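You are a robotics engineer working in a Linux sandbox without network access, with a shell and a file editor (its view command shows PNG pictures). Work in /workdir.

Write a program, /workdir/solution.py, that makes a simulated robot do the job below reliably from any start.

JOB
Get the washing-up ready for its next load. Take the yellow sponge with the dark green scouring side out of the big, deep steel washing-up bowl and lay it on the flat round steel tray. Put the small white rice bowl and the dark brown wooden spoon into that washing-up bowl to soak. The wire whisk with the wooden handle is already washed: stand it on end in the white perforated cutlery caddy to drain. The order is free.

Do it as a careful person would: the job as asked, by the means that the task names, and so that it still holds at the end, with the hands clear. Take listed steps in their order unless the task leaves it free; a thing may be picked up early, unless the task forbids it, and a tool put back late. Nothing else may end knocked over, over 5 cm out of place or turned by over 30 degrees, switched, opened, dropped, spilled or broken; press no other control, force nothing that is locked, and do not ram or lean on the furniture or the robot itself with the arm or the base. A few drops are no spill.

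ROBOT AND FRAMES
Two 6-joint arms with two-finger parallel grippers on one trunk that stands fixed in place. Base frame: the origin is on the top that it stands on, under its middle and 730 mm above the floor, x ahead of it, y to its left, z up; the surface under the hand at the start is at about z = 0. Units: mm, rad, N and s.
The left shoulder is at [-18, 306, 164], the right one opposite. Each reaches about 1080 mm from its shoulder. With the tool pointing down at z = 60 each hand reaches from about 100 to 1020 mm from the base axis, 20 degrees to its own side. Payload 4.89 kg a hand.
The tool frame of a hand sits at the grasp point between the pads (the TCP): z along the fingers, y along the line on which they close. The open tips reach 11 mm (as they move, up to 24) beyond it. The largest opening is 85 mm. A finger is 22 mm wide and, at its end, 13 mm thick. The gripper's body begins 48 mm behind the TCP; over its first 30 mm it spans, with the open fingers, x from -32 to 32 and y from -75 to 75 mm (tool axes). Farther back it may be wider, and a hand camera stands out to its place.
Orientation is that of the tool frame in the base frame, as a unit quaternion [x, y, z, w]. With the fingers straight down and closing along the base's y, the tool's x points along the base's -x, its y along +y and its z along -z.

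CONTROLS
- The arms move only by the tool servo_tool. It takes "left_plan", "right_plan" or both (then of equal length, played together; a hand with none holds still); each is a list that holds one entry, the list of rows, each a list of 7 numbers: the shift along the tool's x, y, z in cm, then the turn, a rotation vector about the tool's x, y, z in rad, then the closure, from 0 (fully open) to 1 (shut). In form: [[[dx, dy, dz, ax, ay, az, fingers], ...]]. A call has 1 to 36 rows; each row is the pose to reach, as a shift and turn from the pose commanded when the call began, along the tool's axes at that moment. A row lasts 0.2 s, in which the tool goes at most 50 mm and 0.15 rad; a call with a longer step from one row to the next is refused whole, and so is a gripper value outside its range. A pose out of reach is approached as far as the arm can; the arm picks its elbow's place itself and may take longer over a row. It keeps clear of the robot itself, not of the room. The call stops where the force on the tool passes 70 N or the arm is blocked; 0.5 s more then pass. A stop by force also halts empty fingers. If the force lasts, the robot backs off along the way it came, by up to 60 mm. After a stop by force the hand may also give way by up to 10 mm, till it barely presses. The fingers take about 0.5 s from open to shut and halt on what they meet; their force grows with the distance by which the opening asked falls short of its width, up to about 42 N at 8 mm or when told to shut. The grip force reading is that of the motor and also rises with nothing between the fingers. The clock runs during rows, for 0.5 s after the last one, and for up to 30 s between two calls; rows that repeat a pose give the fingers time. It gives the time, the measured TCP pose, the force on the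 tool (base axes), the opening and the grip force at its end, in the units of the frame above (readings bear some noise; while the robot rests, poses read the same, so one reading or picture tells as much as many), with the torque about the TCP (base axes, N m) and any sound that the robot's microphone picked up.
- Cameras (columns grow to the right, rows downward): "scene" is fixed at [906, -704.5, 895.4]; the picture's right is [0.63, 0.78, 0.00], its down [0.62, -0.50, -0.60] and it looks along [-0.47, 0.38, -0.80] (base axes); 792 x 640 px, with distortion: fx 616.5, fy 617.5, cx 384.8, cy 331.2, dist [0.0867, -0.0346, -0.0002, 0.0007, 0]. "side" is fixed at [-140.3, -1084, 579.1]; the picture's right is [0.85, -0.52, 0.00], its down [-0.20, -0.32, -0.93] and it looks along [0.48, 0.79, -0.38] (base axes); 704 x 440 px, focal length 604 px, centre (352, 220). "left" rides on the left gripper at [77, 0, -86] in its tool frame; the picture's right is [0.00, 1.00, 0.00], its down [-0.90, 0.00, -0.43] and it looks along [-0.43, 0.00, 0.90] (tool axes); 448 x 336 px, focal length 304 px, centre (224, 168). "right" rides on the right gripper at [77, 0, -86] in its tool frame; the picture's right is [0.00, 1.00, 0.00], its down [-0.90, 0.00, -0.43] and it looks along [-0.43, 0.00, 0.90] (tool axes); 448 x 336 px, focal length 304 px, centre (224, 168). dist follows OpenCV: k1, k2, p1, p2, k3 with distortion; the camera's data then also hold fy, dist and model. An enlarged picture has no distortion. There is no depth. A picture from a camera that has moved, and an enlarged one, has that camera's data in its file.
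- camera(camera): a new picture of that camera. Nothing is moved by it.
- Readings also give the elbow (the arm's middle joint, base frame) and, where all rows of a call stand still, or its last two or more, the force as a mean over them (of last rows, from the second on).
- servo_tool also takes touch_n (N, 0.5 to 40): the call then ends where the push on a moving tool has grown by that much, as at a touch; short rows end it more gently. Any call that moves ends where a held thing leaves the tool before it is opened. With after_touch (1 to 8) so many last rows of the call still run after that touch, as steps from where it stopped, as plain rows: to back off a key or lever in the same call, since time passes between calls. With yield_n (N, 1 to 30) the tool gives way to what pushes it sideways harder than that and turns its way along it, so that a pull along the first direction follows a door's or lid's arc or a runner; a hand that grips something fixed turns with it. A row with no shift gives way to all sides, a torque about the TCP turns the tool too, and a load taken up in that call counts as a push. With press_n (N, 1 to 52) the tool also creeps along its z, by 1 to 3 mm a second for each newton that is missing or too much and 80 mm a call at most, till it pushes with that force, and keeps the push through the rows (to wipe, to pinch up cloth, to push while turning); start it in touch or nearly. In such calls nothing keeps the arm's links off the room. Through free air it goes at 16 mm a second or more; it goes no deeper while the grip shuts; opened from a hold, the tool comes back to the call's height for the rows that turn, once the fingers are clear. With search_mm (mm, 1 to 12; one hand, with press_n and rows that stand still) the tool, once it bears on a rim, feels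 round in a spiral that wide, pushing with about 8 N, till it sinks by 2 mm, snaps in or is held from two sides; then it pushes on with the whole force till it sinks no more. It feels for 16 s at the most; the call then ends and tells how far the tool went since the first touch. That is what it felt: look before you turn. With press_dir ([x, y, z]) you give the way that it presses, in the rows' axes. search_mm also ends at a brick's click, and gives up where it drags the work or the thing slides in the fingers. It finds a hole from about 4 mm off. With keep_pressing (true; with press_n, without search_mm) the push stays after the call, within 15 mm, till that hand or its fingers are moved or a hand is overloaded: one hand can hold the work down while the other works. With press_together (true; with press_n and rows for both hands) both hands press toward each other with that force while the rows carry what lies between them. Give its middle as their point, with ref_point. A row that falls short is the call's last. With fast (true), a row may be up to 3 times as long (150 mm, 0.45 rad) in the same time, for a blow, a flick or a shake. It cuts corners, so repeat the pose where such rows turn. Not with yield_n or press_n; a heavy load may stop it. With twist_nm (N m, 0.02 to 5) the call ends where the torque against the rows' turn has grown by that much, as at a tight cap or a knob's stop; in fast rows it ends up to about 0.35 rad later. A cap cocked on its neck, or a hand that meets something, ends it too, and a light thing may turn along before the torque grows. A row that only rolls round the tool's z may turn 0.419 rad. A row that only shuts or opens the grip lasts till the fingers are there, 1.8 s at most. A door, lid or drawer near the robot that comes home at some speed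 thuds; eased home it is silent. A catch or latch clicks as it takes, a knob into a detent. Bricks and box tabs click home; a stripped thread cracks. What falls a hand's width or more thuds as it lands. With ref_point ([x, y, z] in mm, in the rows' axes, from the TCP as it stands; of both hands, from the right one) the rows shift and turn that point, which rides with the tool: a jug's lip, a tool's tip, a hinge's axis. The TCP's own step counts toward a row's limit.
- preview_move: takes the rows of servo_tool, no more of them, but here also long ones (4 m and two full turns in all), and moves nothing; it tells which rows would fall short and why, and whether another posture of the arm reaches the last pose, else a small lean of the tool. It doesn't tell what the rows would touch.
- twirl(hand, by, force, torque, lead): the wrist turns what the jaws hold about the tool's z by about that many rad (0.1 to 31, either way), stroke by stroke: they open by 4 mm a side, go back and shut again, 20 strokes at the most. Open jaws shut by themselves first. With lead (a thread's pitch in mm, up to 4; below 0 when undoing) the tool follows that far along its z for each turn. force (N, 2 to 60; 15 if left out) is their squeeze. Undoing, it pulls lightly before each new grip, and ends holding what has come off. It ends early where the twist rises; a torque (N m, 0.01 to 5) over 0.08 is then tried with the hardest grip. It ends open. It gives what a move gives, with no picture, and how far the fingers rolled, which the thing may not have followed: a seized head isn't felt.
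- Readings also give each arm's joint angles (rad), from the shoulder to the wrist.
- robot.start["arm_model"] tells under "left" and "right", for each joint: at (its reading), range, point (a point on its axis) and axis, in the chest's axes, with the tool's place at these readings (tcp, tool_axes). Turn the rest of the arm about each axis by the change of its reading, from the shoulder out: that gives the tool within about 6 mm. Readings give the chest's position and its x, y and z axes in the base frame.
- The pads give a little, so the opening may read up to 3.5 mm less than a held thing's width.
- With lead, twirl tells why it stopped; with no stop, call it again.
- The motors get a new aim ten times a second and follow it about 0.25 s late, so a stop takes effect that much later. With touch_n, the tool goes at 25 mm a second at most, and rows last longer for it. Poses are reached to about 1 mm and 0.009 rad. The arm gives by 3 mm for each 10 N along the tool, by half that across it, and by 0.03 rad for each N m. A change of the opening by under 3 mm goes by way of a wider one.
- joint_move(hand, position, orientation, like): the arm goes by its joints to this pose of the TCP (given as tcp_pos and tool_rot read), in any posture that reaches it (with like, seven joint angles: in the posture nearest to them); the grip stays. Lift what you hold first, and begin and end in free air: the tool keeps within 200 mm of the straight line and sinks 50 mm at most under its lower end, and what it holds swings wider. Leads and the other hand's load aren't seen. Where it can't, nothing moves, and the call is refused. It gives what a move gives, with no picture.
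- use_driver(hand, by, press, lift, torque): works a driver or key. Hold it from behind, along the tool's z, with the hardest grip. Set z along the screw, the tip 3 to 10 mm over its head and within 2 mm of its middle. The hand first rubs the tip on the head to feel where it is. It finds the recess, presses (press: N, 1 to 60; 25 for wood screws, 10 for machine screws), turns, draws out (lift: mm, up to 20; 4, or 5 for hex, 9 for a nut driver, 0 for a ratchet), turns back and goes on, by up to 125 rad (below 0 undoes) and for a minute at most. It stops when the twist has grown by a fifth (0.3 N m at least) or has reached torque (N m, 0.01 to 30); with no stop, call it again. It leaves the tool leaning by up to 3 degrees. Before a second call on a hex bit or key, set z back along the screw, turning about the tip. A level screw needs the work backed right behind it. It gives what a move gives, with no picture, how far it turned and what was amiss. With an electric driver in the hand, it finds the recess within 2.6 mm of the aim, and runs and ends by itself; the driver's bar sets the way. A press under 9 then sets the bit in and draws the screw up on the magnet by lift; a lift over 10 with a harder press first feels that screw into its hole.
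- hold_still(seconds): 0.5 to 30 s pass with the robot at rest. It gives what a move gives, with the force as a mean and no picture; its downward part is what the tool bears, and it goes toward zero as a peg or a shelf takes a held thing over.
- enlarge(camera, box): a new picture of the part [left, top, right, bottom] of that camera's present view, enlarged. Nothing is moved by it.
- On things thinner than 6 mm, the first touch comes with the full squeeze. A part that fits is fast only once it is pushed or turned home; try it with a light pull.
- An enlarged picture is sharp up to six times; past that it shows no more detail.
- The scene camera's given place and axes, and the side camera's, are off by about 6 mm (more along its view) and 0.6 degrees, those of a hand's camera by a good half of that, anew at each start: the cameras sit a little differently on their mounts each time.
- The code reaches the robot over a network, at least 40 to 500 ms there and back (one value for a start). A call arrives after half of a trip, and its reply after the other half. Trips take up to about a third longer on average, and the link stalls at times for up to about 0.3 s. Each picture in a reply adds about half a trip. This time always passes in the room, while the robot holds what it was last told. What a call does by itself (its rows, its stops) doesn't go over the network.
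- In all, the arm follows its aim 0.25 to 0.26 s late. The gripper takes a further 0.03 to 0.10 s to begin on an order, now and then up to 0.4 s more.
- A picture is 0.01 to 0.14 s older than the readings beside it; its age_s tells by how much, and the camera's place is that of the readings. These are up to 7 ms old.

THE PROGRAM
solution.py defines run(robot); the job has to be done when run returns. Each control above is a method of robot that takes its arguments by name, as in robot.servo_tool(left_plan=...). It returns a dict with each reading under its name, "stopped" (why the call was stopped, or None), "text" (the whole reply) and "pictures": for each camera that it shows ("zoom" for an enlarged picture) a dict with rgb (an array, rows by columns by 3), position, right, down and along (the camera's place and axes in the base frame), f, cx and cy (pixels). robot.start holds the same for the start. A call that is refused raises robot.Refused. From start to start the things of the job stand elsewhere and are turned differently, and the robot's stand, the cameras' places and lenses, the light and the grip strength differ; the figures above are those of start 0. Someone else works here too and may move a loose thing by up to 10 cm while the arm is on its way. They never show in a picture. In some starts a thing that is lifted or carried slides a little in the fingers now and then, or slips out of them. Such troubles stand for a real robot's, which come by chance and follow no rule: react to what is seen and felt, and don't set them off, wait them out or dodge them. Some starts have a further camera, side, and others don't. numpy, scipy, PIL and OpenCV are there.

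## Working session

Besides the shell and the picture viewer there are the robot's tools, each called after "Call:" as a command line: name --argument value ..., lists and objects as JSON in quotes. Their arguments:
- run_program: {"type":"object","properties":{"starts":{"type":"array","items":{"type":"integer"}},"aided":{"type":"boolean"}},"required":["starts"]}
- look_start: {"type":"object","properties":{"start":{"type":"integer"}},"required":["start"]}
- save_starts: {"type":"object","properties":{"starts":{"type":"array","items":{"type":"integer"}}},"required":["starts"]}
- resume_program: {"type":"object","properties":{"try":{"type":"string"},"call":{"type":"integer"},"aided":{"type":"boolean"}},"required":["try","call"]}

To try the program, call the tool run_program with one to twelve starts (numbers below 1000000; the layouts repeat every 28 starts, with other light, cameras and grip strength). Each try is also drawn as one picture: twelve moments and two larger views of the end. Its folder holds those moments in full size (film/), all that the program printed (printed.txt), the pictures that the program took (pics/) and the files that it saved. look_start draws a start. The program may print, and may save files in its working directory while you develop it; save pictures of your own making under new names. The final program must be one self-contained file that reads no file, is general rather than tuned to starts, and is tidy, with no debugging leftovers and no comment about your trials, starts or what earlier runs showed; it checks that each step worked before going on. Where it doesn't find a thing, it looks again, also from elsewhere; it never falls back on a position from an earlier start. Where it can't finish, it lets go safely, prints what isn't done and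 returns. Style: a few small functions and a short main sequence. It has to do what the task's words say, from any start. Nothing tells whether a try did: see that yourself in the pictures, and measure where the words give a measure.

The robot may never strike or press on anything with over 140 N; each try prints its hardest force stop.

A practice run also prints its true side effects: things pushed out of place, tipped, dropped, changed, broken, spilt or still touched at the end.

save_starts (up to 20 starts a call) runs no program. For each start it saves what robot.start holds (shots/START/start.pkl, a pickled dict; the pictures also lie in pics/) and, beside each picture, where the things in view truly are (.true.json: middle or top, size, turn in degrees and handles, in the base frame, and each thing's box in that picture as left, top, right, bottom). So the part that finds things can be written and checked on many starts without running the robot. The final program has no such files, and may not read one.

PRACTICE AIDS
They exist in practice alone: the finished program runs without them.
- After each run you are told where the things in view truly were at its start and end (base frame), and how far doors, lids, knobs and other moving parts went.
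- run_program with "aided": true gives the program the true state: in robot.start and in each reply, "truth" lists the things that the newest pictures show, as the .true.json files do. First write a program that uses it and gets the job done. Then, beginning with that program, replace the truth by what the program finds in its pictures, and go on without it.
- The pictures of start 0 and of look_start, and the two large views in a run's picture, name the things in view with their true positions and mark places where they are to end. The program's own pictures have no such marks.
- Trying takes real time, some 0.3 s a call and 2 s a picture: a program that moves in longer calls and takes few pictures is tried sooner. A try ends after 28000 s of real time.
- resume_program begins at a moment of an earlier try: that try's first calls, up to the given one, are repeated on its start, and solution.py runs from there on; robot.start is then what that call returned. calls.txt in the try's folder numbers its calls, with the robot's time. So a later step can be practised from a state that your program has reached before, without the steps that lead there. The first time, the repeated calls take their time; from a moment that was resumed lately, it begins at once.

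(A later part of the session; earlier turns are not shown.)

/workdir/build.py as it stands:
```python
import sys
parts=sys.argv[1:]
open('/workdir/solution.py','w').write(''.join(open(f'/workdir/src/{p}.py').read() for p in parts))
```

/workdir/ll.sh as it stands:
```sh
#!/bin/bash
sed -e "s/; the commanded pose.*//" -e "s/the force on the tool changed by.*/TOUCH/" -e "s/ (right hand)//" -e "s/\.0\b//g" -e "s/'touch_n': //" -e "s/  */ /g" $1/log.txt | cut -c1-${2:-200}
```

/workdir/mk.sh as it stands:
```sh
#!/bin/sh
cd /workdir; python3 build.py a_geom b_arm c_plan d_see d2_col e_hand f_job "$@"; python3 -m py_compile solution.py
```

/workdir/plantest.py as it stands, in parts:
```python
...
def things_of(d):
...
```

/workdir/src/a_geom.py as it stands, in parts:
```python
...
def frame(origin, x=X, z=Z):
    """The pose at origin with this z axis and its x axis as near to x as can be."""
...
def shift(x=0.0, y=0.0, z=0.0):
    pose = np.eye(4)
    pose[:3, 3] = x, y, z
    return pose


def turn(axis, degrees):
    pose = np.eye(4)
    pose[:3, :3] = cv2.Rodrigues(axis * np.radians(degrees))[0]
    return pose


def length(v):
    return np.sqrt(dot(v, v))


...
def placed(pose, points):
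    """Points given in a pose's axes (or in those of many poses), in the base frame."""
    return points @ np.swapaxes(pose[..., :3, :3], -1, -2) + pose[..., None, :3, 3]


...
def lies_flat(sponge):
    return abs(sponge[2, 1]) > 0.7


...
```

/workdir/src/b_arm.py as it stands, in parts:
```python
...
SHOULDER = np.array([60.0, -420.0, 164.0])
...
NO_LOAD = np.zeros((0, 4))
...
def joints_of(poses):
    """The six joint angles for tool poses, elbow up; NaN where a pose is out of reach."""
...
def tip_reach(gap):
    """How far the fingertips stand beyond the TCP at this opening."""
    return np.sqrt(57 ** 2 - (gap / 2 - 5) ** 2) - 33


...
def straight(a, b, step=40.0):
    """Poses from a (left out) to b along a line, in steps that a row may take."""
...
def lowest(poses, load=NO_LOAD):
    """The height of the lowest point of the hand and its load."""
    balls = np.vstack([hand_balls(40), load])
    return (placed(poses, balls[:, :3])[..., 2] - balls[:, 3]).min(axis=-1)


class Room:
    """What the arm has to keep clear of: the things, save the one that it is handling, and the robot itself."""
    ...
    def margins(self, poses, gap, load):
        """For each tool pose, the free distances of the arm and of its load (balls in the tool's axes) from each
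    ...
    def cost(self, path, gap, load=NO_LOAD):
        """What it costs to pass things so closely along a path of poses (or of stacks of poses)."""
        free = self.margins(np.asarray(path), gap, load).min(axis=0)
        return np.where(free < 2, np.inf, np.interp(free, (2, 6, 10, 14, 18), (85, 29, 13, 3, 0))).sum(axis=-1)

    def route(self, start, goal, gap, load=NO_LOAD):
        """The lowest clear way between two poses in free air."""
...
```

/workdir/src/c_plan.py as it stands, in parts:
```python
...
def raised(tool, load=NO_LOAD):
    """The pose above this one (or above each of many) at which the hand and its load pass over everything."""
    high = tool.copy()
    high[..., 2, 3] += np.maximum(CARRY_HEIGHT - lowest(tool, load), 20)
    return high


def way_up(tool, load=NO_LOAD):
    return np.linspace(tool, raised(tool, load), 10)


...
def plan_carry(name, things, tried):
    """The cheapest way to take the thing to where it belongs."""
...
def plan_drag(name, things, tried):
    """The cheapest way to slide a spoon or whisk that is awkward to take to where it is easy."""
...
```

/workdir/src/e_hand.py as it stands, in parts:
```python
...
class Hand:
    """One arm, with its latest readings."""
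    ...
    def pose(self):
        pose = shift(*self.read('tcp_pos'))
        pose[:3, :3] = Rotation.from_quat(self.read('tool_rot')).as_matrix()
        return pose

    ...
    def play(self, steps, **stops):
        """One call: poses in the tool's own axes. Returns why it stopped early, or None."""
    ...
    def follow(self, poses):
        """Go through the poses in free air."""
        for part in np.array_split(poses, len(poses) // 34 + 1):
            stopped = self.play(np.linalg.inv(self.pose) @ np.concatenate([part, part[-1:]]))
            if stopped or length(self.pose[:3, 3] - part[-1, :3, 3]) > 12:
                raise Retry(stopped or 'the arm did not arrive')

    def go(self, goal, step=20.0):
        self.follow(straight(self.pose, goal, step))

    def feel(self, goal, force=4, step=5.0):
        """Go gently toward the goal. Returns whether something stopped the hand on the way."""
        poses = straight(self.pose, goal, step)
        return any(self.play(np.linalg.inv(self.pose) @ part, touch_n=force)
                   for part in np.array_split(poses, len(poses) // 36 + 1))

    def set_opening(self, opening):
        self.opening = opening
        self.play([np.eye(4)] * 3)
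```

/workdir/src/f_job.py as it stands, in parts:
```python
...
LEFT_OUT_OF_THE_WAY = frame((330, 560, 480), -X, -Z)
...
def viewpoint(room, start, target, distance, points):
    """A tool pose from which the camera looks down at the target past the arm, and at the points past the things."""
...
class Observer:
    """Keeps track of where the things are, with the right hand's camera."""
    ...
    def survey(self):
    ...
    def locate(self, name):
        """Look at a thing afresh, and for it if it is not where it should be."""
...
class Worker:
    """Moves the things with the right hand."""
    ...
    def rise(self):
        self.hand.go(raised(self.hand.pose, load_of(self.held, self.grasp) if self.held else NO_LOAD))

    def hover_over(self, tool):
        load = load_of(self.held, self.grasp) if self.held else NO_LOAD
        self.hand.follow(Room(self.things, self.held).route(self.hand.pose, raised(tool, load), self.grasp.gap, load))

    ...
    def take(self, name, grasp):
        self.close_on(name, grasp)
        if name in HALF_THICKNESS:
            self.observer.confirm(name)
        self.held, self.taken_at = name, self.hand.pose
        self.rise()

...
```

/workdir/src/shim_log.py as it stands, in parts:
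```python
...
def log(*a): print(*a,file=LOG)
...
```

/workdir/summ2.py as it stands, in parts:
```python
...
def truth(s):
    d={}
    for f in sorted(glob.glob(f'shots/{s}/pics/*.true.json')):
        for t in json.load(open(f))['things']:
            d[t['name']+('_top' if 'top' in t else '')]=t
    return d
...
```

```bash
cd /workdir && cat movetest.py bplan.py plantest.py; nproc
```

```text
from plantest import *
def free(t,name):
    b=balls_of(name); P=placed(t[name],b[:,:3]); o=Room(t,name)
    if o.meets(P,b[:,3]+1).any(): return False
    for v,r in (('basin',128),('tray',120),('caddy',40),('bowl',30)):
        if v!=name and length((P-t[v][:3,3])[:,:2]).min()<r: return False
    return length((P-SHOULDER)[:,:2]).min()>95 and length(P[:,:2]).min()>60 and P[:,0].min()>-100
def one(a):
    s,name,seed=a; rng=np.random.default_rng([s,seed,len(name),ord(name[0])]); t0=things_of(truth(s))
    t0['sponge']=shift(*t0['tray'][:2,3],19)@turn(X,-90)
    if name!='spoon': t0['spoon']=shift(*t0['basin'][:2,3],5)@frame((-100,28,0),Z,X)
    if name=='whisk': t0['bowl']=shift(*t0['basin'][:2,3],5)@shift(0,-18)
    for _ in range(100):
        t=dict(t0); c=placed(t[name],balls_of(name)[:,:3]).mean(0); an=rng.uniform(0,6.283); d=rng.uniform(55,100)*np.array([np.cos(an),np.sin(an),0])
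        t[name]=shift(*c+d)@turn(Z,rng.uniform(-20,20))@shift(*-c)@t[name]
        if free(t,name): break
    out=f'{s} {name} {(c+d)[:2].round()} dir {np.degrees(np.arctan2(*t[name][1::-1,2])):.0f}:'
    for attempt in range(3):
        cost=awkwardness(Room(t,name),name,t[name],[])
        if name in HALF_THICKNESS and cost>45+10*attempt:
            c2,g2,end=plan_drag(name,t,[]); out+=f' [{cost:.0f} drag {c2:.0f}]'
            if c2<cost: t[name]=end@np.linalg.inv(g2.pose); continue
        break
    cost,g,pl=plan_carry(name,t,[])
    if g is None: return out+' NONE'
    load=load_of(name,g)
    try: Room(t,name).route(raised(t[name]@g.pose,load),raised(pl,load),g.gap,load)
    except Retry: return out+' NOROUTE'
    try: Room(t,None).route(frame((300,-300,230),-X,-Z),raised(t[name]@g.pose),g.gap)
    except Retry: return out+' NOROUTE-TO'
    return out+f' c{cost:.0f} g{g.cost:.0f}'+(' POOR' if g.cost>100 else '')
if __name__=='__main__':
    from multiprocessing import Pool
    with Pool(2) as p:
        for l in p.imap(one,[(s,n,k) for k in range(int(sys.argv[1]),int(sys.argv[2])) for s in (list(map(int,sys.argv[3:])) or range(28)) for n in ('spoon','whisk')]): print(l,flush=True)
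from plantest import *
import json
def known(run,k=-1):
    return {n:np.array(v) for n,v in json.loads(open(f'runs/{run}/looks.jsonl').readlines()[k])['things'].items()}
if __name__=='__main__':
  t=known('027_start5'); print({k:v[:3,3].round().tolist() for k,v in t.items()})
  o=Room(t,'bowl'); names=['table','fore','mast1']+list(o.things)+['base','sh','up','m1','m2','m3']
  for a in range(0,360,15):
    r=[]
    for lean in (2,10,22,35):
        for spin in (0,180):
            tool=t['bowl']@turn(Z, a) @ shift(61, 0, 47) @ turn(Y, lean) @ frame(np.zeros(3), Y, -Z) @ turn(Z, spin)@ shift(z=-12)
            m=o.margins(way_up(tool),36,NO_LOAD).min(axis=0); j=joints_of(way_up(tool))
            bad=np.nonzero(~((j>JOINT_LOW)&(j<JOINT_HIGH)).all(axis=0))[0]
            r.append(f'j{bad.tolist()}' if m.min()==-99 else f'{names[m.argmin()][:5]}{m.min():.0f}')
    print(a,r)
import sys,time,numpy as np
from dev import truth
exec(''.join(open(f'/workdir/src/{f}.py').read() for f in ('a_geom','b_arm','c_plan')))
def things_of(d):
    t={}
    def c(n): return np.array(d[n].get('centre',d[n].get('top')),float)
    t['basin']=shift(*(c('steel washing bowl_top')[:2]+[0,20]))
    t['tray']=shift(*c('round steel tray_top')[:2])
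    if 'cutlery caddy_top' in d: t['caddy']=shift(*c('cutlery caddy_top')[:2])@turn(Z,d['cutlery caddy_top']['yaw'])
    else: t['caddy']=shift(*c('cutlery caddy')[:2])@turn(Z,d['cutlery caddy']['yaw'])@shift(-5)
    t['bowl']=shift(*c('rice bowl')[:2])
    for k,n,L,z in (('spoon','wooden eating spoon',200,3),('whisk','wire egg whisk',178,8.5)):
        a=np.radians(d[n]['yaw']);u=np.array([np.cos(a),np.sin(a),0])
        t[k]=frame(np.r_[c(n)[:2],z]-u*L/2,Z,u)
    t['sponge']=shift(*c('scouring sponge')[:2],41)
    t['jug']=shift(*t['basin'][:3,3]+(-102,615,0))
    t["cup"]=shift(*t["basin"][:3,3]+(-195,-243,0))
    return t
def clutter_free(d,poses,gap,load):
    best=(999,'')
    b=np.vstack([load,hand_balls(gap)]); P=placed(poses,b[:,:3])
    for n,t in d.items():
        if any(k in n for k in('washing','tray','caddy','rice','spoon','whisk','scouring')) or 'centre' not in t or 'size' not in t: continue
        T=shift(*t['centre'])@turn(Z,t['yaw']); q=np.abs((P-T[:3,3])@T[:3,:3])-np.array(t['size'])/2
        if t['size'][2]<15: continue
        best=min(best,(int((length(np.maximum(q,0))-b[:,3]).min()),n))
    return best
def test(t,d=None):
    out=[]
    for name in DESTINATION:
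        t0=time.time(); pre=''
        cost=awkwardness(Room(t,name),name,t[name],[])
        if name in HALF_THICKNESS and cost>45:
            c2,g2,end=plan_drag(name,t,[]); pre=f'[{cost:.0f} DRAG {c2:.0f}'
            if c2<cost:
                new=end@np.linalg.inv(g2.pose); pre+=f' sk{np.degrees(np.arcsin(g2.twist[2,1])):.0f} z{g2.pose[2,3]:.0f} {(end-tool_for(g2,t[name]))[:2,3].round()} a{np.degrees(np.arccos(min(1,new[:3,2]@t[name][:3,2]))):.0f}'; t[name]=new
            pre+='] '
        cost,g,pl=plan_carry(name,t,[])
        if g is None: out.append(pre+f'NONE {name}'); continue
        o=Room(t,name); tool=t[name]@g.pose; load=load_of(name,g); gap=g.gap
        f=o.margins(way_up(tool),gap,NO_LOAD).min(); cl=''
        try:
            r=o.route(raised(tool,load),raised(pl,load),gap,load)
            if d:
                cl=clutter_free(d,np.concatenate([straight(tool,r[0],10),r,straight(r[-1],pl,10)]),gap,load); cl=cl if cl[0]<40 else ''
            r=len(r)
        except Retry: r='NOROUTE'
        out.append(pre+f"{name[:3]} c{cost:.0f} g{g.cost:.0f} t{np.degrees(np.arccos(-tool[2,2])):.0f} f{f:.0f}|f{o.margins(pl,gap,NO_LOAD).min():.0f} r{r} {time.time()-t0:.0f}s{cl}")
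        t[name]=pl@np.linalg.inv(g.pose)
        if name=='sponge': t[name]=shift(*t['tray'][:2,3],19)@turn(X,-90)
        if name=='spoon':
            m=placed(t[name],np.array([[0,0,100.]]))[0]; u=unit(t[name][:3,2]*(1,1,0)); t[name]=frame(np.r_[m[:2],6]-100*u,Z,u)
    return out
LIMIT=140
def one(s): return f'{s} '+' ; '.join(test(things_of(truth(s)),truth(s)))
if __name__=='__main__':
    from multiprocessing import Pool
    with Pool(2) as p:
        for l in p.imap(one,map(int,sys.argv[1:]) if sys.argv[1:] else range(28)): print(l,flush=True)
2
```

```bash
cd /workdir && for d in runs/02[3-9]*; do [ -f $d/log.txt ] && ./ll.sh $d 200 | awk -v d=$(basename $d) '/PLAN/ && ($3=="spoon" || $2=="plan_drag"){p=$0} /^== (take spoon|drag)/{a=1; q=p} a && / 3 \[.*gap/ && !/\{/{ if (match($0,/gap [0-9.]+ [0-9.]+/)) { g=substr($0,RSTART,RLENGTH); split(g,w," "); if (w[3]>3) {print d, q, "=>", g; a=0} } }' ; done | sed -e 's/PLAN plan_//' | cut -c1-150 | grep -v "'tilt', 0, .*gap \(9\|10\|8\)"
```

```text
023_start12  drag whisk 35 ([16, 0, 35], (35, 13), 12, 'tilt', 0, [337, -17, 24]) 3.1s => gap 17.7 19.1
023_start15  carry spoon 48 ([22, 0, 115], (28, 0), 3, 'tilt', 0, [565, -439, 58]) 1.1s => gap 0 28.1
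023_start15  drag spoon 70 ([20, 3, 138], (46, 24), 48, 'tilt', 16, [300, -106, 23]) 4.7s => gap 24.7 3.3
023_start15  drag spoon 71 ([20, 5, 141], (46, 24), 50, 'tilt', 32, [302, -101, 23]) 4.7s => gap 8.6 38.1
023_start21  carry spoon 45 ([22, 0, 115], (28, 0), 0, 'tilt', 0, [573, -380, 58]) 1.3s => gap 0 24.8
023_start21  drag spoon 74 ([20, -3, 12], (46, 24), 51, 'tilt', 16, [290, -119, 23]) 5.3s => gap 8.6 34.1
023_start21  drag whisk 34 ([16, 0, 75], (35, 13), 3, 'tilt', 0, [308, -54, 24]) 3.6s => gap 15.6 7.5
023_start27  drag whisk 23 ([16, 0, 75], (35, 13), 3, 'tilt', 0, [354, -196, 24]) 3.5s => gap 15.6 9
024_start0  drag whisk 101 ([16, 0, 10], (35, 13), 23, 'tilt', 16, [399, -141, 25]) 3.6s => gap 17.6 19.8
025_start100  drag whisk 81 ([16, 0, 75], (35, 13), 3, 'tilt', 0, [381, -166, 24]) 4.0s => gap 14.7 3.1
026_start1  drag whisk 14 ([16, 0, 75], (35, 13), 4, 'tilt', 0, [321, -143, 24]) 4.5s => gap 15.2 5.1
026_start13  drag whisk 16 ([16, 0, 75], (35, 13), 3, 'tilt', 0, [291, -40, 24]) 4.6s => gap 6.2 41
026_start4  drag whisk 25 ([16, 0, 75], (35, 13), 3, 'tilt', 0, [421, -177, 24]) 3.3s => gap 15.6 9.2
026_start4  drag whisk 16 ([16, 0, 75], (35, 13), 3, 'tilt', 0, [358, -175, 24]) 3.9s => gap 15.1 9.2
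027_start15  drag whisk 46 ([16, 0, 75], (34, 12), 17, 'tilt', 0, [359, -131, 24]) 2.5s => gap 15.4 10.9
027_start21  drag whisk 17 ([16, 0, 75], (34, 12), 3, 'tilt', 0, [198, -109, 24]) 2.6s => gap 15.3 7.5
027_start22  carry spoon 67 ([22, 0, 88], (28, 0), 25, 'tilt', 24, [573, -392, 70]) 1.1s => gap 0 27.5
027_start22  carry spoon 72 ([22, 0, 68], (28, 0), 29, 'tilt', 24, [590, -372, 78]) 1.2s => gap 9.9 34.8
027_start5  drag whisk 52 ([16, 0, 15], (34, 12), 15, 'tilt', 0, [372, -143, 24]) 2.9s => gap 17.5 17.2
027_start8  drag whisk 23 ([16, 0, 75], (34, 12), 3, 'tilt', 0, [425, -32, 24]) 2.5s => gap 15.1 7.7
028_start31  carry spoon 67 ([22, 0, 142], (28, 0), 18, 'tilt', 24, [516, -422, 56]) 1.1s => gap 0.2 20
028_start31  drag whisk 18 ([16, 0, 75], (34, 12), 3, 'tilt', 0, [405, -84, 24]) 3.6s => gap 15.2 8.7
028_start33  drag whisk 43 ([16, 0, 15], (34, 12), 15, 'tilt', 0, [375, -142, 24]) 4.9s => gap 17.5 21.3
028_start35  drag whisk 17 ([16, 0, 75], (34, 12), 3, 'tilt', 0, [157, -78, 24]) 3.3s => gap 15.6 10.4
028_start42  carry spoon 59 ([22, 0, 139], (28, 0), 8, 'tilt', 12, [578, -467, 56]) 1.0s => gap 10 40.9
028_start45  carry spoon 137 ([21, 0, 25], (28, 0), 95, 'tilt', 36, [553, -357, 95]) 0.5s => gap 10.2 28.7
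028_start46  carry spoon 65 ([22, 0, 79], (28, 0), 18, 'tilt', 12, [564, -413, 74]) 1.0s => gap 9.9 31.5
028_start48  carry spoon 43 ([22, 0, 95], (28, 0), 2, 'tilt', 0, [585, -380, 67]) 1.0s => gap 0 28.5
029_start12  drag whisk 54 ([15, 0, 54], 41, 'skew', -20, 15, 'tilt', 0, [244, -91, 23]) 6.9s => gap 17.5 33.9
029_start33  drag whisk 46 ([16, 0, 122], 39, 'skew', 20, 37, 'tilt', 18, [350, -32, 24]) 7.1s => gap 6.4 24.1
029_start4  drag spoon 60 ([20, 0, 63], 43, 'skew', -38, 43, 'tilt', 36, [247, -324, 23]) 19.6s => gap 0 26.1
029_start4  drag whisk 10 ([16, 0, 75], 30, 'skew', 0, 1, 'tilt', 0, [386, -126, 25]) 7.1s => gap 15.7 33.7
029_start4  carry spoon 315 ([21, 0, 145], 28, 'skew', 0, 61, 'tilt', 36, [544, -404, 133]) 0.8s => gap 10.2 34
029_start4  drag spoon 91 ([21, 0, 185], 40, 'skew', 0, 74, 'tilt', 18, [280, -244, 24]) 19.9s => gap 29 33.8
029_start4  carry spoon 261 ([22, 0, 139], 28, 'skew', 0, 8, 'tilt', 12, [598, -384, 133]) 2.1s => gap 10.1 33.4
029_start45  drag spoon 78 ([20, 0, 66], 43, 'skew', -38, 40, 'tilt', 36, [40, -204, 23]) 20.4s => gap 0 23.7
029_start45  drag spoon 58 ([22, 0, 44], 23, 'skew', 0, 23, 'tilt', 36, [-51, -200, 25]) 19.4s => gap 10 28.6
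029_start45  carry spoon 268 ([22, 0, 108], 28, 'skew', 0, 16, 'tilt', 24, [534, -409, 126]) 2.0s => gap 10 28.8
```

```bash
cd /workdir && for s in 45 4; do echo "--- $s"; ./ll.sh runs/029_start$s 200 | grep -E "see spoon|PLAN.*spoon|RETRY in advance|DROP|== drag|== take spoon|see caddy" | cut -c1-120 | head -70; done
```

```text
--- 45
 see caddy 1.7 [248, -360, 0] yaw 66
 see caddy 1.5 [250, -358, 0] yaw 66
 see spoon 1 [594, -892, 3] yaw 124
 see spoon 7.2 [109, -254, 3] yaw -5
 see spoon 6.4 [109, -254, 3] yaw -5
** DROP sponge 0.45 [656.6, -262.6, 240.3]
!! RETRY in advance test drop
!! RETRY in advance the sponge has moved
!! RETRY in advance the sponge has moved
 see spoon 11.5 [109, -255, 3] yaw -5
 PLAN plan_drag spoon 78 ([20, 0, 66], 43, 'skew', -38, 40, 'tilt', 36, [40, -204, 23]) 20.4s
== drag spoon
 see spoon 1.3 [108, -254, 3] yaw -6
!! RETRY in advance the fingers missed the spoon
 see spoon 0 
 see spoon 0 
 see caddy 1.6 [246, -360, 0] yaw 66
 see spoon 0 
 see spoon 6.2 [15, -285, 3] yaw -3
 PLAN plan_drag spoon 58 ([22, 0, 44], 23, 'skew', 0, 23, 'tilt', 36, [-51, -200, 25]) 19.4s
== drag spoon
 see spoon 16 [14, -286, 3] yaw -3
 see caddy 1.5 [244, -358, 0] yaw 66
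 see spoon 9.4 [-14, -236, 3] yaw -42
 see spoon 33.6 [-12, -236, 3] yaw -43
!! RETRY in advance the basin is nowhere to be seen
** DROP bowl 0.29 [394.2, -161.2, 236.1]
!! RETRY in advance test drop
 see caddy 2.5 [248, -360, 0] yaw 66
** DROP whisk 0.4 [351.5, -174.6, 239.6]
!! RETRY in advance test drop
 see caddy 2.4 [248, -362, 0] yaw 66
 see spoon 19.2 [-12, -236, 3] yaw -44
 see caddy 2.5 [248, -360, 0] yaw 66
 see spoon 11.1 [-12, -236, 3] yaw -44
 see spoon 11.1 [-13, -237, 3] yaw -43
 PLAN plan_carry spoon 268 ([22, 0, 108], 28, 'skew', 0, 16, 'tilt', 24, [534, -409, 126]) 2.0s
== take spoon
 see spoon 19.4 [-13, -237, 3] yaw -43
 see spoon 8.6 [-13, -238, 3] yaw -43
** DROP spoon 0.43 [290.1, -173.2, 228.2]
!! RETRY in advance test drop
 see spoon 10.1 [288, -167, 3] yaw -67
 PLAN plan_carry spoon 252 ([22, 0, 115], 28, 'skew', 0, 0, 'tilt', 0, [532, -416, 127]) 2.0s
== take spoon
 see spoon 11 [288, -167, 3] yaw -67
 see spoon 4.4 [288, -167, 3] yaw -66
 see spoon 0 
 see spoon 0 
 see spoon 0.2 [544, -401, 6] yaw -90
 see spoon 0 
 see spoon 0 
 see caddy 1.8 [250, -362, 0] yaw 66
 see spoon 0 
 see caddy 1.7 [252, -360, 0] yaw 72
 see spoon 0 
 see spoon 0 
 see spoon 0 
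 see caddy 1.4 [268, -366, 0] yaw 84
 see spoon 0 
 see spoon 1.7 [540, -370, 3] yaw -85
--- 4
 see caddy 1.4 [298, -444, 0] yaw 30
 see caddy 1.6 [296, -442, 0] yaw 30
 see spoon 11.4 [201, -323, 3] yaw 93
 see spoon 13.1 [206, -319, 3] yaw 93
 see spoon 12.7 [205, -322, 3] yaw 93
** DROP sponge 0.14 [666.1, -410.7, 239.5]
!! RETRY in advance test drop
!! RETRY in advance there is no room to move the sponge
!! RETRY in advance there is no room to move the sponge
!! RETRY in advance there is no room to move the sponge
 see spoon 11.2 [198, -318, 3] yaw 93
 PLAN plan_drag spoon 60 ([20, 0, 63], 43, 'skew', -38, 43, 'tilt', 36, [247, -324, 23]) 19.6s
== drag spoon
 see spoon 34 [199, -317, 3] yaw 93
!! RETRY in advance the fingers missed the spoon
 see caddy 1.3 [296, -436, 0] yaw 36
 see spoon 11.6 [149, -352, 3] yaw 94
 PLAN plan_drag spoon inf None 19.0s
 PLAN plan_carry spoon inf None 0.3s
!! RETRY in advance there is no room to move the spoon
 see spoon 11.2 [148, -350, 3] yaw 94
 PLAN plan_drag spoon inf None 15.7s
 PLAN plan_carry spoon inf None 0.2s
!! RETRY in advance there is no room to move the spoon
 see spoon 12.6 [148, -350, 3] yaw 94
 PLAN plan_drag spoon inf None 18.5s
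 PLAN plan_carry spoon inf None 0.3s
!! RETRY in advance there is no room to move the spoon
 see spoon 1.5 [151, -348, 3] yaw 94
** DROP bowl 0.27 [293.2, -172.5, 266.4]
!! RETRY in advance test drop
 see spoon 22.4 [151, -348, 3] yaw 95
 see caddy 2.3 [296, -440, 0] yaw 30
 see spoon 11.5 [152, -352, 3] yaw 95
== drag whisk
 see caddy 2.3 [294, -440, 0] yaw 30
 see spoon 7.8 [148, -351, 3] yaw 94
** DROP whisk 0.22 [360.3, -199, 230.1]
!! RETRY in advance test drop
 see caddy 2.3 [296, -436, 0] yaw 30
 see spoon 19.8 [149, -348, 3] yaw 95
 see caddy 2.3 [296, -442, 0] yaw 30
 see spoon 7 [147, -350, 3] yaw 95
!! RETRY in advance there is no room to move the sponge
!! RETRY in advance there is no room to move the sponge
!! RETRY in advance there is no room to move the sponge
!! RETRY in advance there is no room to move the sponge
 see spoon 14 [147, -351, 3] yaw 94
 PLAN plan_carry spoon 315 ([21, 0, 145], 28, 'skew', 0, 61, 'tilt', 36, [544, -404, 133]) 0.8s
== take spoon
 see spoon 9.6 [150, -351, 3] yaw 94
 see spoon 31.8 [150, -350, 3] yaw 94
** DROP spoon 0.26 [276.5, -274.6, 245.5]
!! RETRY in advance test drop
 see caddy 1.1 [300, -444, 0] yaw 30
 see spoon 12.3 [228, -369, 3] yaw 53
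 PLAN plan_drag spoon 91 ([21, 0, 185], 40, 'skew', 0, 74, 'tilt', 18, [280, -244, 24]) 19.9s
== drag spoon
 see spoon 3.6 [228, -367, 3] yaw 53
 see spoon 12.1 [225, -311, 3] yaw 52
 PLAN plan_carry spoon 261 ([22, 0, 139], 28, 'skew', 0, 8, 'tilt', 12, [598, -384, 133]) 2.1s
== take spoon
 see spoon 6.2 [228, -311, 3] yaw 52
 see spoon 4.8 [227, -312, 3] yaw 52
 see spoon 0 
 see spoon 0 
 see spoon 0 
 see spoon 0 
 see spoon 0 
 see spoon 1.1 [562, -390, 3] yaw 19
```

```bash
cd /workdir && ./ll.sh runs/029_start45 200 | grep -n -B42 -A12 "RETRY in advance the basin" | cut -c1-190
```

```text
188- see spoon 0 
189- 292.1 19 [626.7, -403.4, 209] F [-0.6, 0.2, 0.4] gap 85 0.1 
190- PIC 28 [ 595. -410. 320.] mount [1 0 4]
191- see spoon 0 
192- 297.9 17 [189.9, -228.8, 209.5] F [0.6, -0.2, 0.3] gap 85 0 
193- PIC 29 [ 168. -255. 320.] mount [1 0 4]
194- see caddy 1.6 [246, -360, 0] yaw 66
195- see bowl 1.7 [172, -104, 0] yaw 0
196- see spoon 0 
197- 302.5 7 [89.2, -172.3, 211.5] F [0, -1.1, -0.1] gap 85 0.2 
198- PIC 30 [ 77. -204. 322.] mount [1 0 3]
199- see bowl 2 [174, -102, 0] yaw 0
200- see spoon 6.2 [15, -285, 3] yaw -3
201- PLAN plan_drag spoon 58 ([22, 0, 44], 23, 'skew', 0, 23, 'tilt', 36, [-51, -200, 25]) 19.4s
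202-== drag spoon
203- 329.8 21 [-37, -282.2, 193.2] F [0.1, 0.1, 0.3] gap 22.7 0.1 
204- 335.2 23 {4} [-37.9, -282.9, 80] F [0.2, -0.5, 0.7] gap 22.7 0 
205-== confirm spoon
206- PIC 31 [ -27. -285. 195.] mount [1 0 3]
207- see spoon 16 [14, -286, 3] yaw -3
208- 338.8 10 {4} [-39.2, -284, 33.1] F [-0.1, -0.4, -0.9] gap 22.7 0 
209- 341.2 13 {3} [-38.7, -283, 25.8] F [-0.3, -0.8, 0.8] gap 22.7 0.1 stopped in row 8: TOUCH
210- 342.4 2 [-38.8, -283, 26.9] F [-0.8, -1.5, 0.4] gap 22.7 0.2 
211- 343.9 3 [-38.8, -283.1, 26.8] F [-0.4, 0.4, 0.5] gap 10 28.6 
212- 344.9 1 {4} [-38.8, -283.2, 28.5] F [0, -0.2, 0.1] gap 10 28.4 
213- 349 17 {6} [-51, -199.8, 28.6] F [-0.2, 0.2, -0.1] gap 10 28.8 
214-== recover
215- 350.5 3 [-51, -199.9, 28.6] F [0.1, 0.6, 0.5] gap 23 0.1 
216- 353.3 10 [-50, -200, 192.3] F [0, 0, 0.5] gap 23 0.1 
217-== advance spoon 2
218-== locate basin
219- 362.8 9 [-161.8, -296.3, 293.3] F [0.3, 0.1, -0.1] gap 85 0 
220- PIC 32 [-174. -284. 407.] mount [1 0 3]
221- see basin 0.2 [872, -572, 0] yaw 0
222- see caddy 1.5 [244, -358, 0] yaw 66
223- see spoon 9.4 [-14, -236, 3] yaw -42
224- 368.3 14 [-51.6, -144.2, 322.1] F [1.1, -0.3, -0.2] gap 85 0 
225- PIC 33 [ -52. -222. 409.] mount [1 0 3]
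226- see basin 0.1 [78, -34, 0] yaw 0
227- see bowl 3 [174, -102, 0] yaw 0
228- see spoon 33.6 [-12, -236, 3] yaw -43
229-!! RETRY in locate the basin is nowhere to be seen
230:!! RETRY in advance the basin is nowhere to be seen
231-== recover
232- 371.7 3 [-51.5, -144.4, 342.2] F [-0.6, 0.2, -0.3] gap 85 0 
233-== advance bowl 0
234-== locate basin
235- 378.1 28 [626.5, -411.2, 334.7] F [0.2, 0.3, -0.1] gap 85 0.2 
236- PIC 34 [ 595. -408. 446.] mount [1 0 3]
237- see basin 1.8 [596, -408, 0] yaw 0
238-== locate bowl
239- 384.6 20 [194.8, -77.4, 248.1] F [0.5, -0.1, 0.5] gap 85 0.1 
240- PIC 35 [ 173. -103. 359.] mount [1 0 3]
241- see bowl 4.1 [174, -104, 0] yaw 0
242- see whisk 19.3 [383, -73, 8] yaw -48
```

```bash
cd /workdir && ./ll.sh runs/029_start45 200 | tail -62 | cut -c1-190
```

```text
 669.9 23 {4} [294.1, -184.4, 80.3] F [-0.1, -0.3, 0.5] gap 28.3 0 
== confirm spoon
 PIC 56 [ 263. -115. 166.] mount [1 0 3]
 see spoon 11 [288, -167, 3] yaw -67
 673.5 10 {4} [295.2, -184.1, 33.6] F [0.5, -0.5, 0.1] gap 28.3 0.1 
 676.3 13 {3} [295.8, -183.5, 23.8] F [1.1, -0.4, 0.1] gap 28.3 0 stopped in row 10: TOUCH
 677.5 2 [295.5, -183.7, 24.9] F [-0.5, 0.2, -0.4] gap 28.3 0 
 679 3 [295.5, -183.7, 24.8] F [0.3, 0.2, -0.5] gap 10.2 28.5 
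== confirm spoon
 PIC 57 [ 266. -114. 111.] mount [1 0 3]
 see spoon 4.4 [288, -167, 3] yaw -66
 682.5 10 [295.1, -183.7, 204.7] F [-0.2, -0.5, -0.1] gap 10.2 29.5 
== put
 685.8 13 [532.6, -415.4, 219.8] F [-0.1, -0.2, -0.8] gap 10.2 29.2 
 688.9 12 {4} [532.1, -417, 161.7] F [-0.8, 0.6, 0] gap 10.2 28.4 
 690.7 5 {4} [532.3, -415.9, 138.4] F [-0.1, 0.2, -0.1] gap 10.2 28.6 
 697.4 34 {2} [532.2, -415.8, 97.2] F [0.7, 0.5, 1.1] gap 10.2 28.4 stopped in row 30: TOUCH
 699 3 [532.3, -415.7, 97.1] F [-0.7, -0.2, -0.4] gap 28 0 
 700.2 2 [532.3, -415.7, 97.1] F [0, -0.2, 0] gap 28 0 
 702.1 6 [532.4, -415.4, 193.4] F [0.3, 0.3, 0.2] gap 28 0 
== locate spoon
 707.3 20 [520.8, -406.9, 217] F [0.1, 0.2, 0.3] gap 85.1 0 
 PIC 58 [ 466. -418. 319.] mount [1 0 3]
 see spoon 0 
 711.2 6 [625.7, -400.3, 210.2] F [-0.2, 0.7, 0.4] gap 85.1 0.1 
 PIC 59 [ 593. -406. 321.] mount [1 0 3]
 see spoon 0 
 716.1 9 [534.6, -394.4, 207.7] F [0.1, 0, 0.4] gap 85.1 0 
 PIC 60 [ 459. -383. 295.] mount [1 0 3]
 see spoon 0.2 [544, -401, 6] yaw -90
 720.1 6 [490.9, -350.2, 218.2] F [0.4, 0.4, 0.3] gap 85.1 0.1 
 PIC 61 [ 437. -342. 320.] mount [1 0 3]
 see spoon 0 
 724 6 [491.3, -454.6, 217.7] F [-0.2, 0.2, 0.2] gap 85.1 0 
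 PIC 62 [ 437. -447. 320.] mount [1 0 3]
 see spoon 0 
 728.6 10 [432.7, -494.6, 339.5] F [-0.5, -0.4, -0.6] gap 85.1 0 
 PIC 63 [ 385. -523. 441.] mount [1 0 3]
 see caddy 1.8 [250, -362, 0] yaw 66
 see spoon 0 
 733.7 11 [477.8, -243.6, 338.3] F [-0.3, 0.4, -1] gap 85.1 0.1 
 PIC 64 [ 466. -276. 449.] mount [1 0 3]
 see tray 1.3 [588, -100, 0] yaw 0
 see caddy 1.7 [252, -360, 0] yaw 72
 see spoon 0 
 738.6 12 [686.3, -450.7, 339.9] F [-0.3, 0.6, 0.1] gap 85.1 0 
 PIC 65 [ 665. -476. 451.] mount [1 0 3]
 see basin 1 [598, -410, 0] yaw 0
 see spoon 0 
 743.6 11 [664.4, -172.5, 325.4] F [-0.2, -0.5, 0.7] gap 85.1 0.1 
 PIC 66 [ 664. -183. 440.] mount [1 0 3]
 see basin 1.2 [596, -406, 0] yaw 0
 see tray 1.3 [590, -102, 0] yaw 0
 see spoon 0 
 751.9 26 [332.1, -551.9, 326.5] F [-0.3, 0.3, -0.3] gap 85.1 0.1 
 PIC 67 [ 326. -547. 442.] mount [1 0 3]
 see caddy 1.4 [268, -366, 0] yaw 84
 see spoon 0 
 756.3 9 [486, -699.3, 340.1] F [-0.8, -0.4, -0.2] gap 85.1 0 
 PIC 68 [ 465. -676. 451.] mount [1 0 3]
 see spoon 1.7 [540, -370, 3] yaw -85
 760.6 7 [486.6, -699.8, 439.5] F [0.4, -0.6, -1.2] gap 85.1 0 
```

```bash
cd /workdir && export OMP_NUM_THREADS=1 OPENBLAS_NUM_THREADS=1 && python3 lk.py 029s45:63 029s45:64 029s45:67 029s45:68 && cat > /tmp/c.py <<'E'
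import sys; sys.path.insert(0,'/workdir')
from plantest import *
for s in range(28):
    t=things_of(truth(s)); o=[]
    for n in ('caddy','bowl','cup','basin'):
        d=(t[n][:3,3]-SHOULDER)[:2]; o.append(f'{n} {length(d):.0f}@{np.degrees(np.arctan2(d[1],d[0])):.0f}')
    print(s,o)
E
python3 /tmp/c.py; tail -8 runs/029_start45/calls.txt | cut -c1-200; ls runs/029_start45/film
```

```text
0 ['caddy 318@40', 'bowl 274@89', 'cup 474@-44', 'basin 542@-9']
1 ['caddy 269@-9', 'bowl 201@70', 'cup 410@-34', 'basin 535@1']
2 ['caddy 316@15', 'bowl 182@77', 'cup 410@-34', 'basin 535@1']
3 ['caddy 250@-12', 'bowl 239@92', 'cup 403@-44', 'basin 486@-4']
4 ['caddy 235@-4', 'bowl 173@85', 'cup 440@-39', 'basin 536@-4']
5 ['caddy 240@16', 'bowl 229@95', 'cup 410@-34', 'basin 535@1']
6 ['caddy 212@-28', 'bowl 222@71', 'cup 474@-44', 'basin 542@-9']
7 ['caddy 198@9', 'bowl 184@103', 'cup 410@-34', 'basin 535@1']
8 ['caddy 338@33', 'bowl 194@69', 'cup 410@-34', 'basin 535@1']
9 ['caddy 239@17', 'bowl 267@72', 'cup 410@-34', 'basin 535@1']
10 ['caddy 254@-13', 'bowl 193@30', 'cup 410@-34', 'basin 535@1']
11 ['caddy 240@-6', 'bowl 262@87', 'cup 403@-44', 'basin 486@-4']
12 ['caddy 302@25', 'bowl 262@109', 'cup 410@-34', 'basin 535@1']
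13 ['caddy 238@-18', 'bowl 267@68', 'cup 410@-34', 'basin 535@1']
14 ['caddy 258@-36', 'bowl 240@81', 'cup 474@-44', 'basin 542@-9']
15 ['caddy 267@15', 'bowl 296@70', 'cup 440@-39', 'basin 536@-4']
16 ['caddy 225@39', 'bowl 398@70', 'cup 410@-34', 'basin 535@1']
17 ['caddy 198@18', 'bowl 338@71', 'cup 410@-34', 'basin 535@1']
18 ['caddy 260@17', 'bowl 267@105', 'cup 410@-34', 'basin 535@1']
19 ['caddy 222@3', 'bowl 215@103', 'cup 410@-34', 'basin 535@1']
20 ['caddy 161@14', 'bowl 210@85', 'cup 410@-34', 'basin 535@1']
21 ['caddy 243@-18', 'bowl 254@64', 'cup 410@-34', 'basin 535@1']
22 ['caddy 314@18', 'bowl 259@105', 'cup 410@-34', 'basin 535@1']
23 ['caddy 217@-17', 'bowl 289@82', 'cup 474@-44', 'basin 542@-9']
24 ['caddy 250@-4', 'bowl 251@87', 'cup 474@-44', 'basin 542@-9']
25 ['caddy 158@7', 'bowl 209@97', 'cup 410@-34', 'basin 535@1']
26 ['caddy 178@9', 'bowl 227@61', 'cup 410@-34', 'basin 535@1']
27 ['caddy 176@10', 'bowl 251@89', 'cup 440@-39', 'basin 536@-4']
243 738.9 s camera
244 743.6 s servo_tool
245 743.8 s camera
246 751.9 s servo_tool
247 752.1 s camera
248 756.3 s servo_tool
249 756.6 s camera
250 760.6 s servo_tool
00_0s.png
01_31s.png
02_69s.png
03_97s.png
04_131s.png
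05_175s.png
06_209s.png
07_298s.png
08_396s.png
09_495s.png
10_616s.png
11_761s.png
```

View /tmp/m.png

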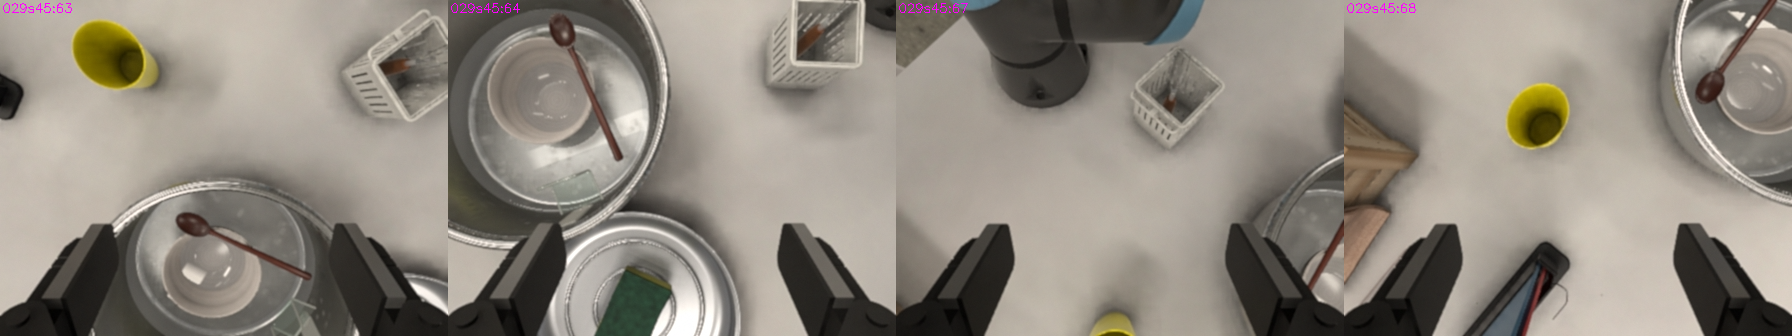

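```bash
cd /workdir && export OMP_NUM_THREADS=1 OPENBLAS_NUM_THREADS=1
cat > /tmp/r.py <<'E'
import sys; sys.path.insert(0,'/workdir')
from lk import *
import json
def known(run,k): return {n:np.array(v) for n,v in json.loads(open(f'/workdir/runs/{run}/looks.jsonl').readlines()[k])['things'].items()}
t=known('029_start45',30)
p=plan_drag('spoon',t,[]); print(p.cost,p.end[:3,3])
start=raised(p.end); t['spoon']=p.end@np.linalg.inv(p.grasp.pose)
np.save('/tmp/start.npy',start)
room=Room(t); print(np.degrees(joints_of(start)))
goal=viewpoint(Room(t,'basin'),start,t['basin'][:3,3],450,t['basin'][None,:3,3]); print(np.degrees(joints_of(goal)))
names=['table','fore','mast1']+list(room.things)+['base','sh','up','m1','m2','m3']
middle = frame((480, -330, 380), -X, -Z)
print(dict(zip(names,room.margins(start,85,NO_LOAD).round())))
for detour,(up,down) in product(([], [middle]), [(0,0),(50,0),(110,0),(200,0)]):
    stops = [shift(z=up) @ start, *detour, shift(z=down) @ goal]
    way = np.concatenate([straight(start, stops[0]), *map(swung, stops, stops[1:]), straight(stops[-1], goal)])
    m=room.margins(way,85,NO_LOAD)[:,:len(names)]; print(len(detour),up,{n:(int(v),int(k)) for n,v,k in zip(names,m.min(0),m.argmin(0)) if v<12},len(way),lowest(way).min())
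E
python3 /tmp/r.py
```

```text
57.87863166267188 [ -50.62597736 -199.70575087   24.69941796]
[103.59705103 -12.66552316 123.37289327  79.4481604  108.86895795
 -28.04697285]
[  0.6302189   12.45372878  78.24099084  81.16004981 113.74877391
 -67.3605287 ]
{'table': np.float64(99.0), 'fore': np.float64(57.0), 'mast1': np.float64(71.0), 'basin': np.float64(99.0), 'tray': np.float64(99.0), 'caddy': np.float64(99.0), 'bowl': np.float64(99.0), 'jug': np.float64(99.0), 'cup': np.float64(99.0), 'sponge': np.float64(99.0), 'spoon': np.float64(99.0), 'whisk': np.float64(99.0), 'base': np.float64(99.0), 'sh': np.float64(99.0), 'up': np.float64(99.0), 'm1': np.float64(99.0), 'm2': np.float64(99.0), 'm3': np.float64(58.0)}
0 0 {'m3': (-54, 3)} 26 170.0
0 50 {'m3': (-44, 4)} 27 195.0
0 110 {'m3': (-42, 4)} 28 206.66666666666666
0 200 {'m3': (-36, 7)} 31 203.33333333333334
1 0 {'m3': (-37, 3)} 37 170.0
1 50 {'m3': (-33, 4)} 38 195.0
1 110 {'m3': (-26, 5)} 39 206.66666666666666
1 200 {'m3': (-16, 7)} 42 203.33333333333334
```

```bash
cd /workdir && cp -r src old/src7 && cat > src/shim_press.py <<'E'

def press_tool(point, yaw, pitch):
    return shift(*point) @ turn(Z, yaw) @ frame(np.zeros(3), -X, -Z) @ turn(Y, pitch) @ shift(x=-11*np.sign(pitch), z=-tip_reach(0))
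def run(robot):
    hand = Hand(robot, 'right'); ob = Observer(robot, hand); w = Worker(hand, ob); T = ob.things
    Hand(robot, 'left').go(LEFT_OUT_OF_THE_WAY, 40); ob.survey()
    def trial(name, local, top, pitch, move, force):
        before = T[name].copy(); p = placed(before, np.array([local], float))[0]; p[2] = top
        room = Room(T, name); d = before[:3, :3] @ move; d[2] = 0
        opts = [press_tool(p, yaw, pitch) for yaw in range(0, 360, 30)]
        cs = [room.cost(way_up(t), 0) + room.cost(way_up(shift(*d) @ t), 0) + np.nan_to_num(np.abs(joints_of(t) - joints_of(hand.pose)).sum()) for t in opts]
        tool = opts[int(np.argmin(cs))]
        if min(cs) == np.inf: log('TRIAL no room', name, local); return
        hand.opening = 0
        hand.follow(Room(T).route(hand.pose, raised(tool), 0)); hand.feel(shift(z=10) @ tool); hand.feel(shift(z=-12) @ tool, 3, 1.2)
        z0 = hand.pose[2, 3] - tool[2, 3]
        poses = straight(hand.pose, shift(*d) @ hand.pose, 4)
        hand.play(np.linalg.inv(hand.pose) @ poses, press_n=force, press_dir=(-hand.pose[2, :3]).tolist())
        w.rise(); T[name] = shift(*d / 2) @ before; ob.locate(name)
        got = placed(T[name], np.array([local], float))[0] - placed(before, np.array([local], float))[0]
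        log('TRIAL', name, local, 'pitch', pitch, 'force', force, 'touch', round(z0, 1), 'asked', d.round(), 'got', got.round(), 'turn', np.degrees(Rotation.from_matrix(T[name][:3, :3] @ before[:3, :3].T).as_rotvec()).round())
    for name, along, top, pitch, move, force in [('spoon', 15, 6, 0, -40*Z, 3), ('spoon', 15, 6, 30, 40*Z, 3), ('spoon', 30, 6, 0, 30*Y, 3), ('spoon', 176, 6, 30, -30*Y, 3),
            ('whisk', 15, 17, 0, -40*Z, 3), ('whisk', 15, 17, 30, 40*Z, 3), ('whisk', 15, 17, 0, 30*Y, 3), ('whisk', 150, 10, 30, -30*Y, 3)]:
        try: trial(name, (0, 0, along), top, pitch, move, force)
        except Retry as e: log('TRIAL fail', name, e); w.rise()
    ob.locate('basin'); ob.locate('sponge')
    plan = plan_carry('sponge', T, []); w.take('sponge', plan.grasp)
    tray = T['tray']; T2 = dict(T, tray=T['basin']); T2.pop('basin')
    place = T['basin'] @ np.linalg.inv(tray) @ plan.end
    w.hover_over(shift(z=0) @ T['sponge'] @ plan.grasp.pose); hand.go(shift(*(T['basin'] - T['sponge'])[:2, 3] * 0.6) @ hand.pose @ turn(X, 45)); hand.set_opening(85); w.held = None
    hand.go(shift(z=20) @ hand.pose); ob.locate('sponge'); log('TRIAL sponge flat', lies_flat(T['sponge']), T['sponge'][:3, 3] - T['basin'][:3, 3])
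    if lies_flat(T['sponge']):
        for move, pitch in ((30*Z, 0), (-30*Z, 20), (25*X, 0)):
            try: trial('sponge', (0, 0, 0), 32, pitch, move, 3)
            except Retry as e: log('TRIAL fail', e); w.rise()
E
./mk.sh shim_log shim_press && echo ok
```

```text
ok
```

Call:
run_program --starts '[0,8]' --aided true

```text
start 0: the program ran to its end; ended at 193 s after 60 calls; force stops 1, the hardest at 70 N; side effects: none; picture: runs/030_start0/film.png
truly, at the start (base frame, mm): scouring sponge middle [645.0, -521.0, 41.0]; round steel tray top [585.0, -200.0, 3.0], turned -90.0 degrees; rice bowl middle [65.0, -146.0, 31.0], turned -167.0 degrees; steel washing bowl top [595.0, -527.0, 3.0], turned -90.0 degrees; wooden eating spoon middle [255.0, -431.0, 4.0], turned 45.0 degrees; wire egg whisk middle [388.0, -246.0, 9.0], turned -90.0 degrees; cutlery caddy top [302.0, -214.0, 2.0], turned 67.0 degrees; lid middle [595.0, 255.0, 282.0], turned 90.0 degrees; measuring jug middle [500.0, 120.0, 73.0], turned 60.0 degrees; plastic cup middle [400.0, -750.0, 56.0], turned -90.0 degrees; steel washing bowl middle [595.0, -507.0, 69.0], turned -90.0 degrees; olive oil bottle middle [595.0, 255.0, 144.0], turned 90.0 degrees
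truly, at the end (base frame, mm): scouring sponge middle [615.0, -488.0, 40.0]; round steel tray top [585.0, -200.0, 3.0], turned -90.0 degrees; rice bowl middle [65.0, -146.0, 31.0], turned -167.0 degrees; steel washing bowl top [595.0, -527.0, 3.0], turned -90.0 degrees; wooden eating spoon middle [240.0, -416.0, 4.0], turned 49.0 degrees; wire egg whisk middle [402.0, -282.0, 9.0], turned -81.0 degrees; cutlery caddy top [302.0, -214.0, 2.0], turned 67.0 degrees; steel washing bowl middle [595.0, -507.0, 69.0], turned -90.0 degrees; spray bottle trigger middle [198.0, 442.0, 225.0], turned to -0.0 degrees (shut 0.0, open 20.0); plastic cup middle [400.0, -750.0, 56.0], turned -90.0 degrees; spray bottle middle [230.0, 460.0, 135.0], turned 30.0 degrees; round steel tray middle [585.0, -200.0, 20.0], turned -90.0 degrees; lid middle [595.0, 255.0, 282.0], turned 90.0 degrees
truly, parts that move: spray bottle trigger turns from 0 (shut) to 20 (open) degrees: -0 at the start, -0 to -0 on the way, -0 at the end

start 8: the program ran to its end; ended at 256 s after 82 calls; force stops 0; side effects: none; picture: runs/030_start8/film.png
truly, at the start (base frame, mm): scouring sponge middle [645.0, -421.0, 41.0]; round steel tray top [712.0, -62.0, 3.0], turned 84.0 degrees; rice bowl middle [130.0, -239.0, 31.0], turned 119.0 degrees; steel washing bowl top [595.0, -427.0, 3.0], turned -90.0 degrees; wooden eating spoon middle [349.0, -57.0, 4.0], turned -89.0 degrees; wire egg whisk middle [476.0, -42.0, 9.0], turned -117.0 degrees; cutlery caddy top [343.0, -236.0, 2.0], turned -111.0 degrees; steel washing bowl middle [595.0, -407.0, 69.0], turned -90.0 degrees; plastic cup middle [400.0, -650.0, 56.0], turned -90.0 degrees; lid middle [595.0, 355.0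, 282.0], turned 90.0 degrees; cutlery caddy middle [341.0, -241.0, 54.0], turned -112.0 degrees; measuring jug middle [500.0, 220.0, 73.0], turned 60.0 degrees
truly, at the end (base frame, mm): scouring sponge middle [616.0, -387.0, 40.0]; round steel tray top [712.0, -62.0, 3.0], turned 84.0 degrees; rice bowl middle [130.0, -239.0, 31.0], turned 119.0 degrees; steel washing bowl top [595.0, -427.0, 3.0], turned -90.0 degrees; wooden eating spoon middle [351.0, -50.0, 4.0], turned -88.0 degrees; wire egg whisk middle [475.0, -49.0, 8.0], turned -97.0 degrees; cutlery caddy top [343.0, -236.0, 2.0], turned -111.0 degrees; steel washing bowl middle [595.0, -407.0, 69.0], turned -90.0 degrees; plastic cup middle [400.0, -650.0, 56.0], turned -90.0 degrees; lid middle [595.0, 355.0, 282.0], turned 90.0 degrees; cutlery caddy middle [341.0, -241.0, 54.0], turned -112.0 degrees
```

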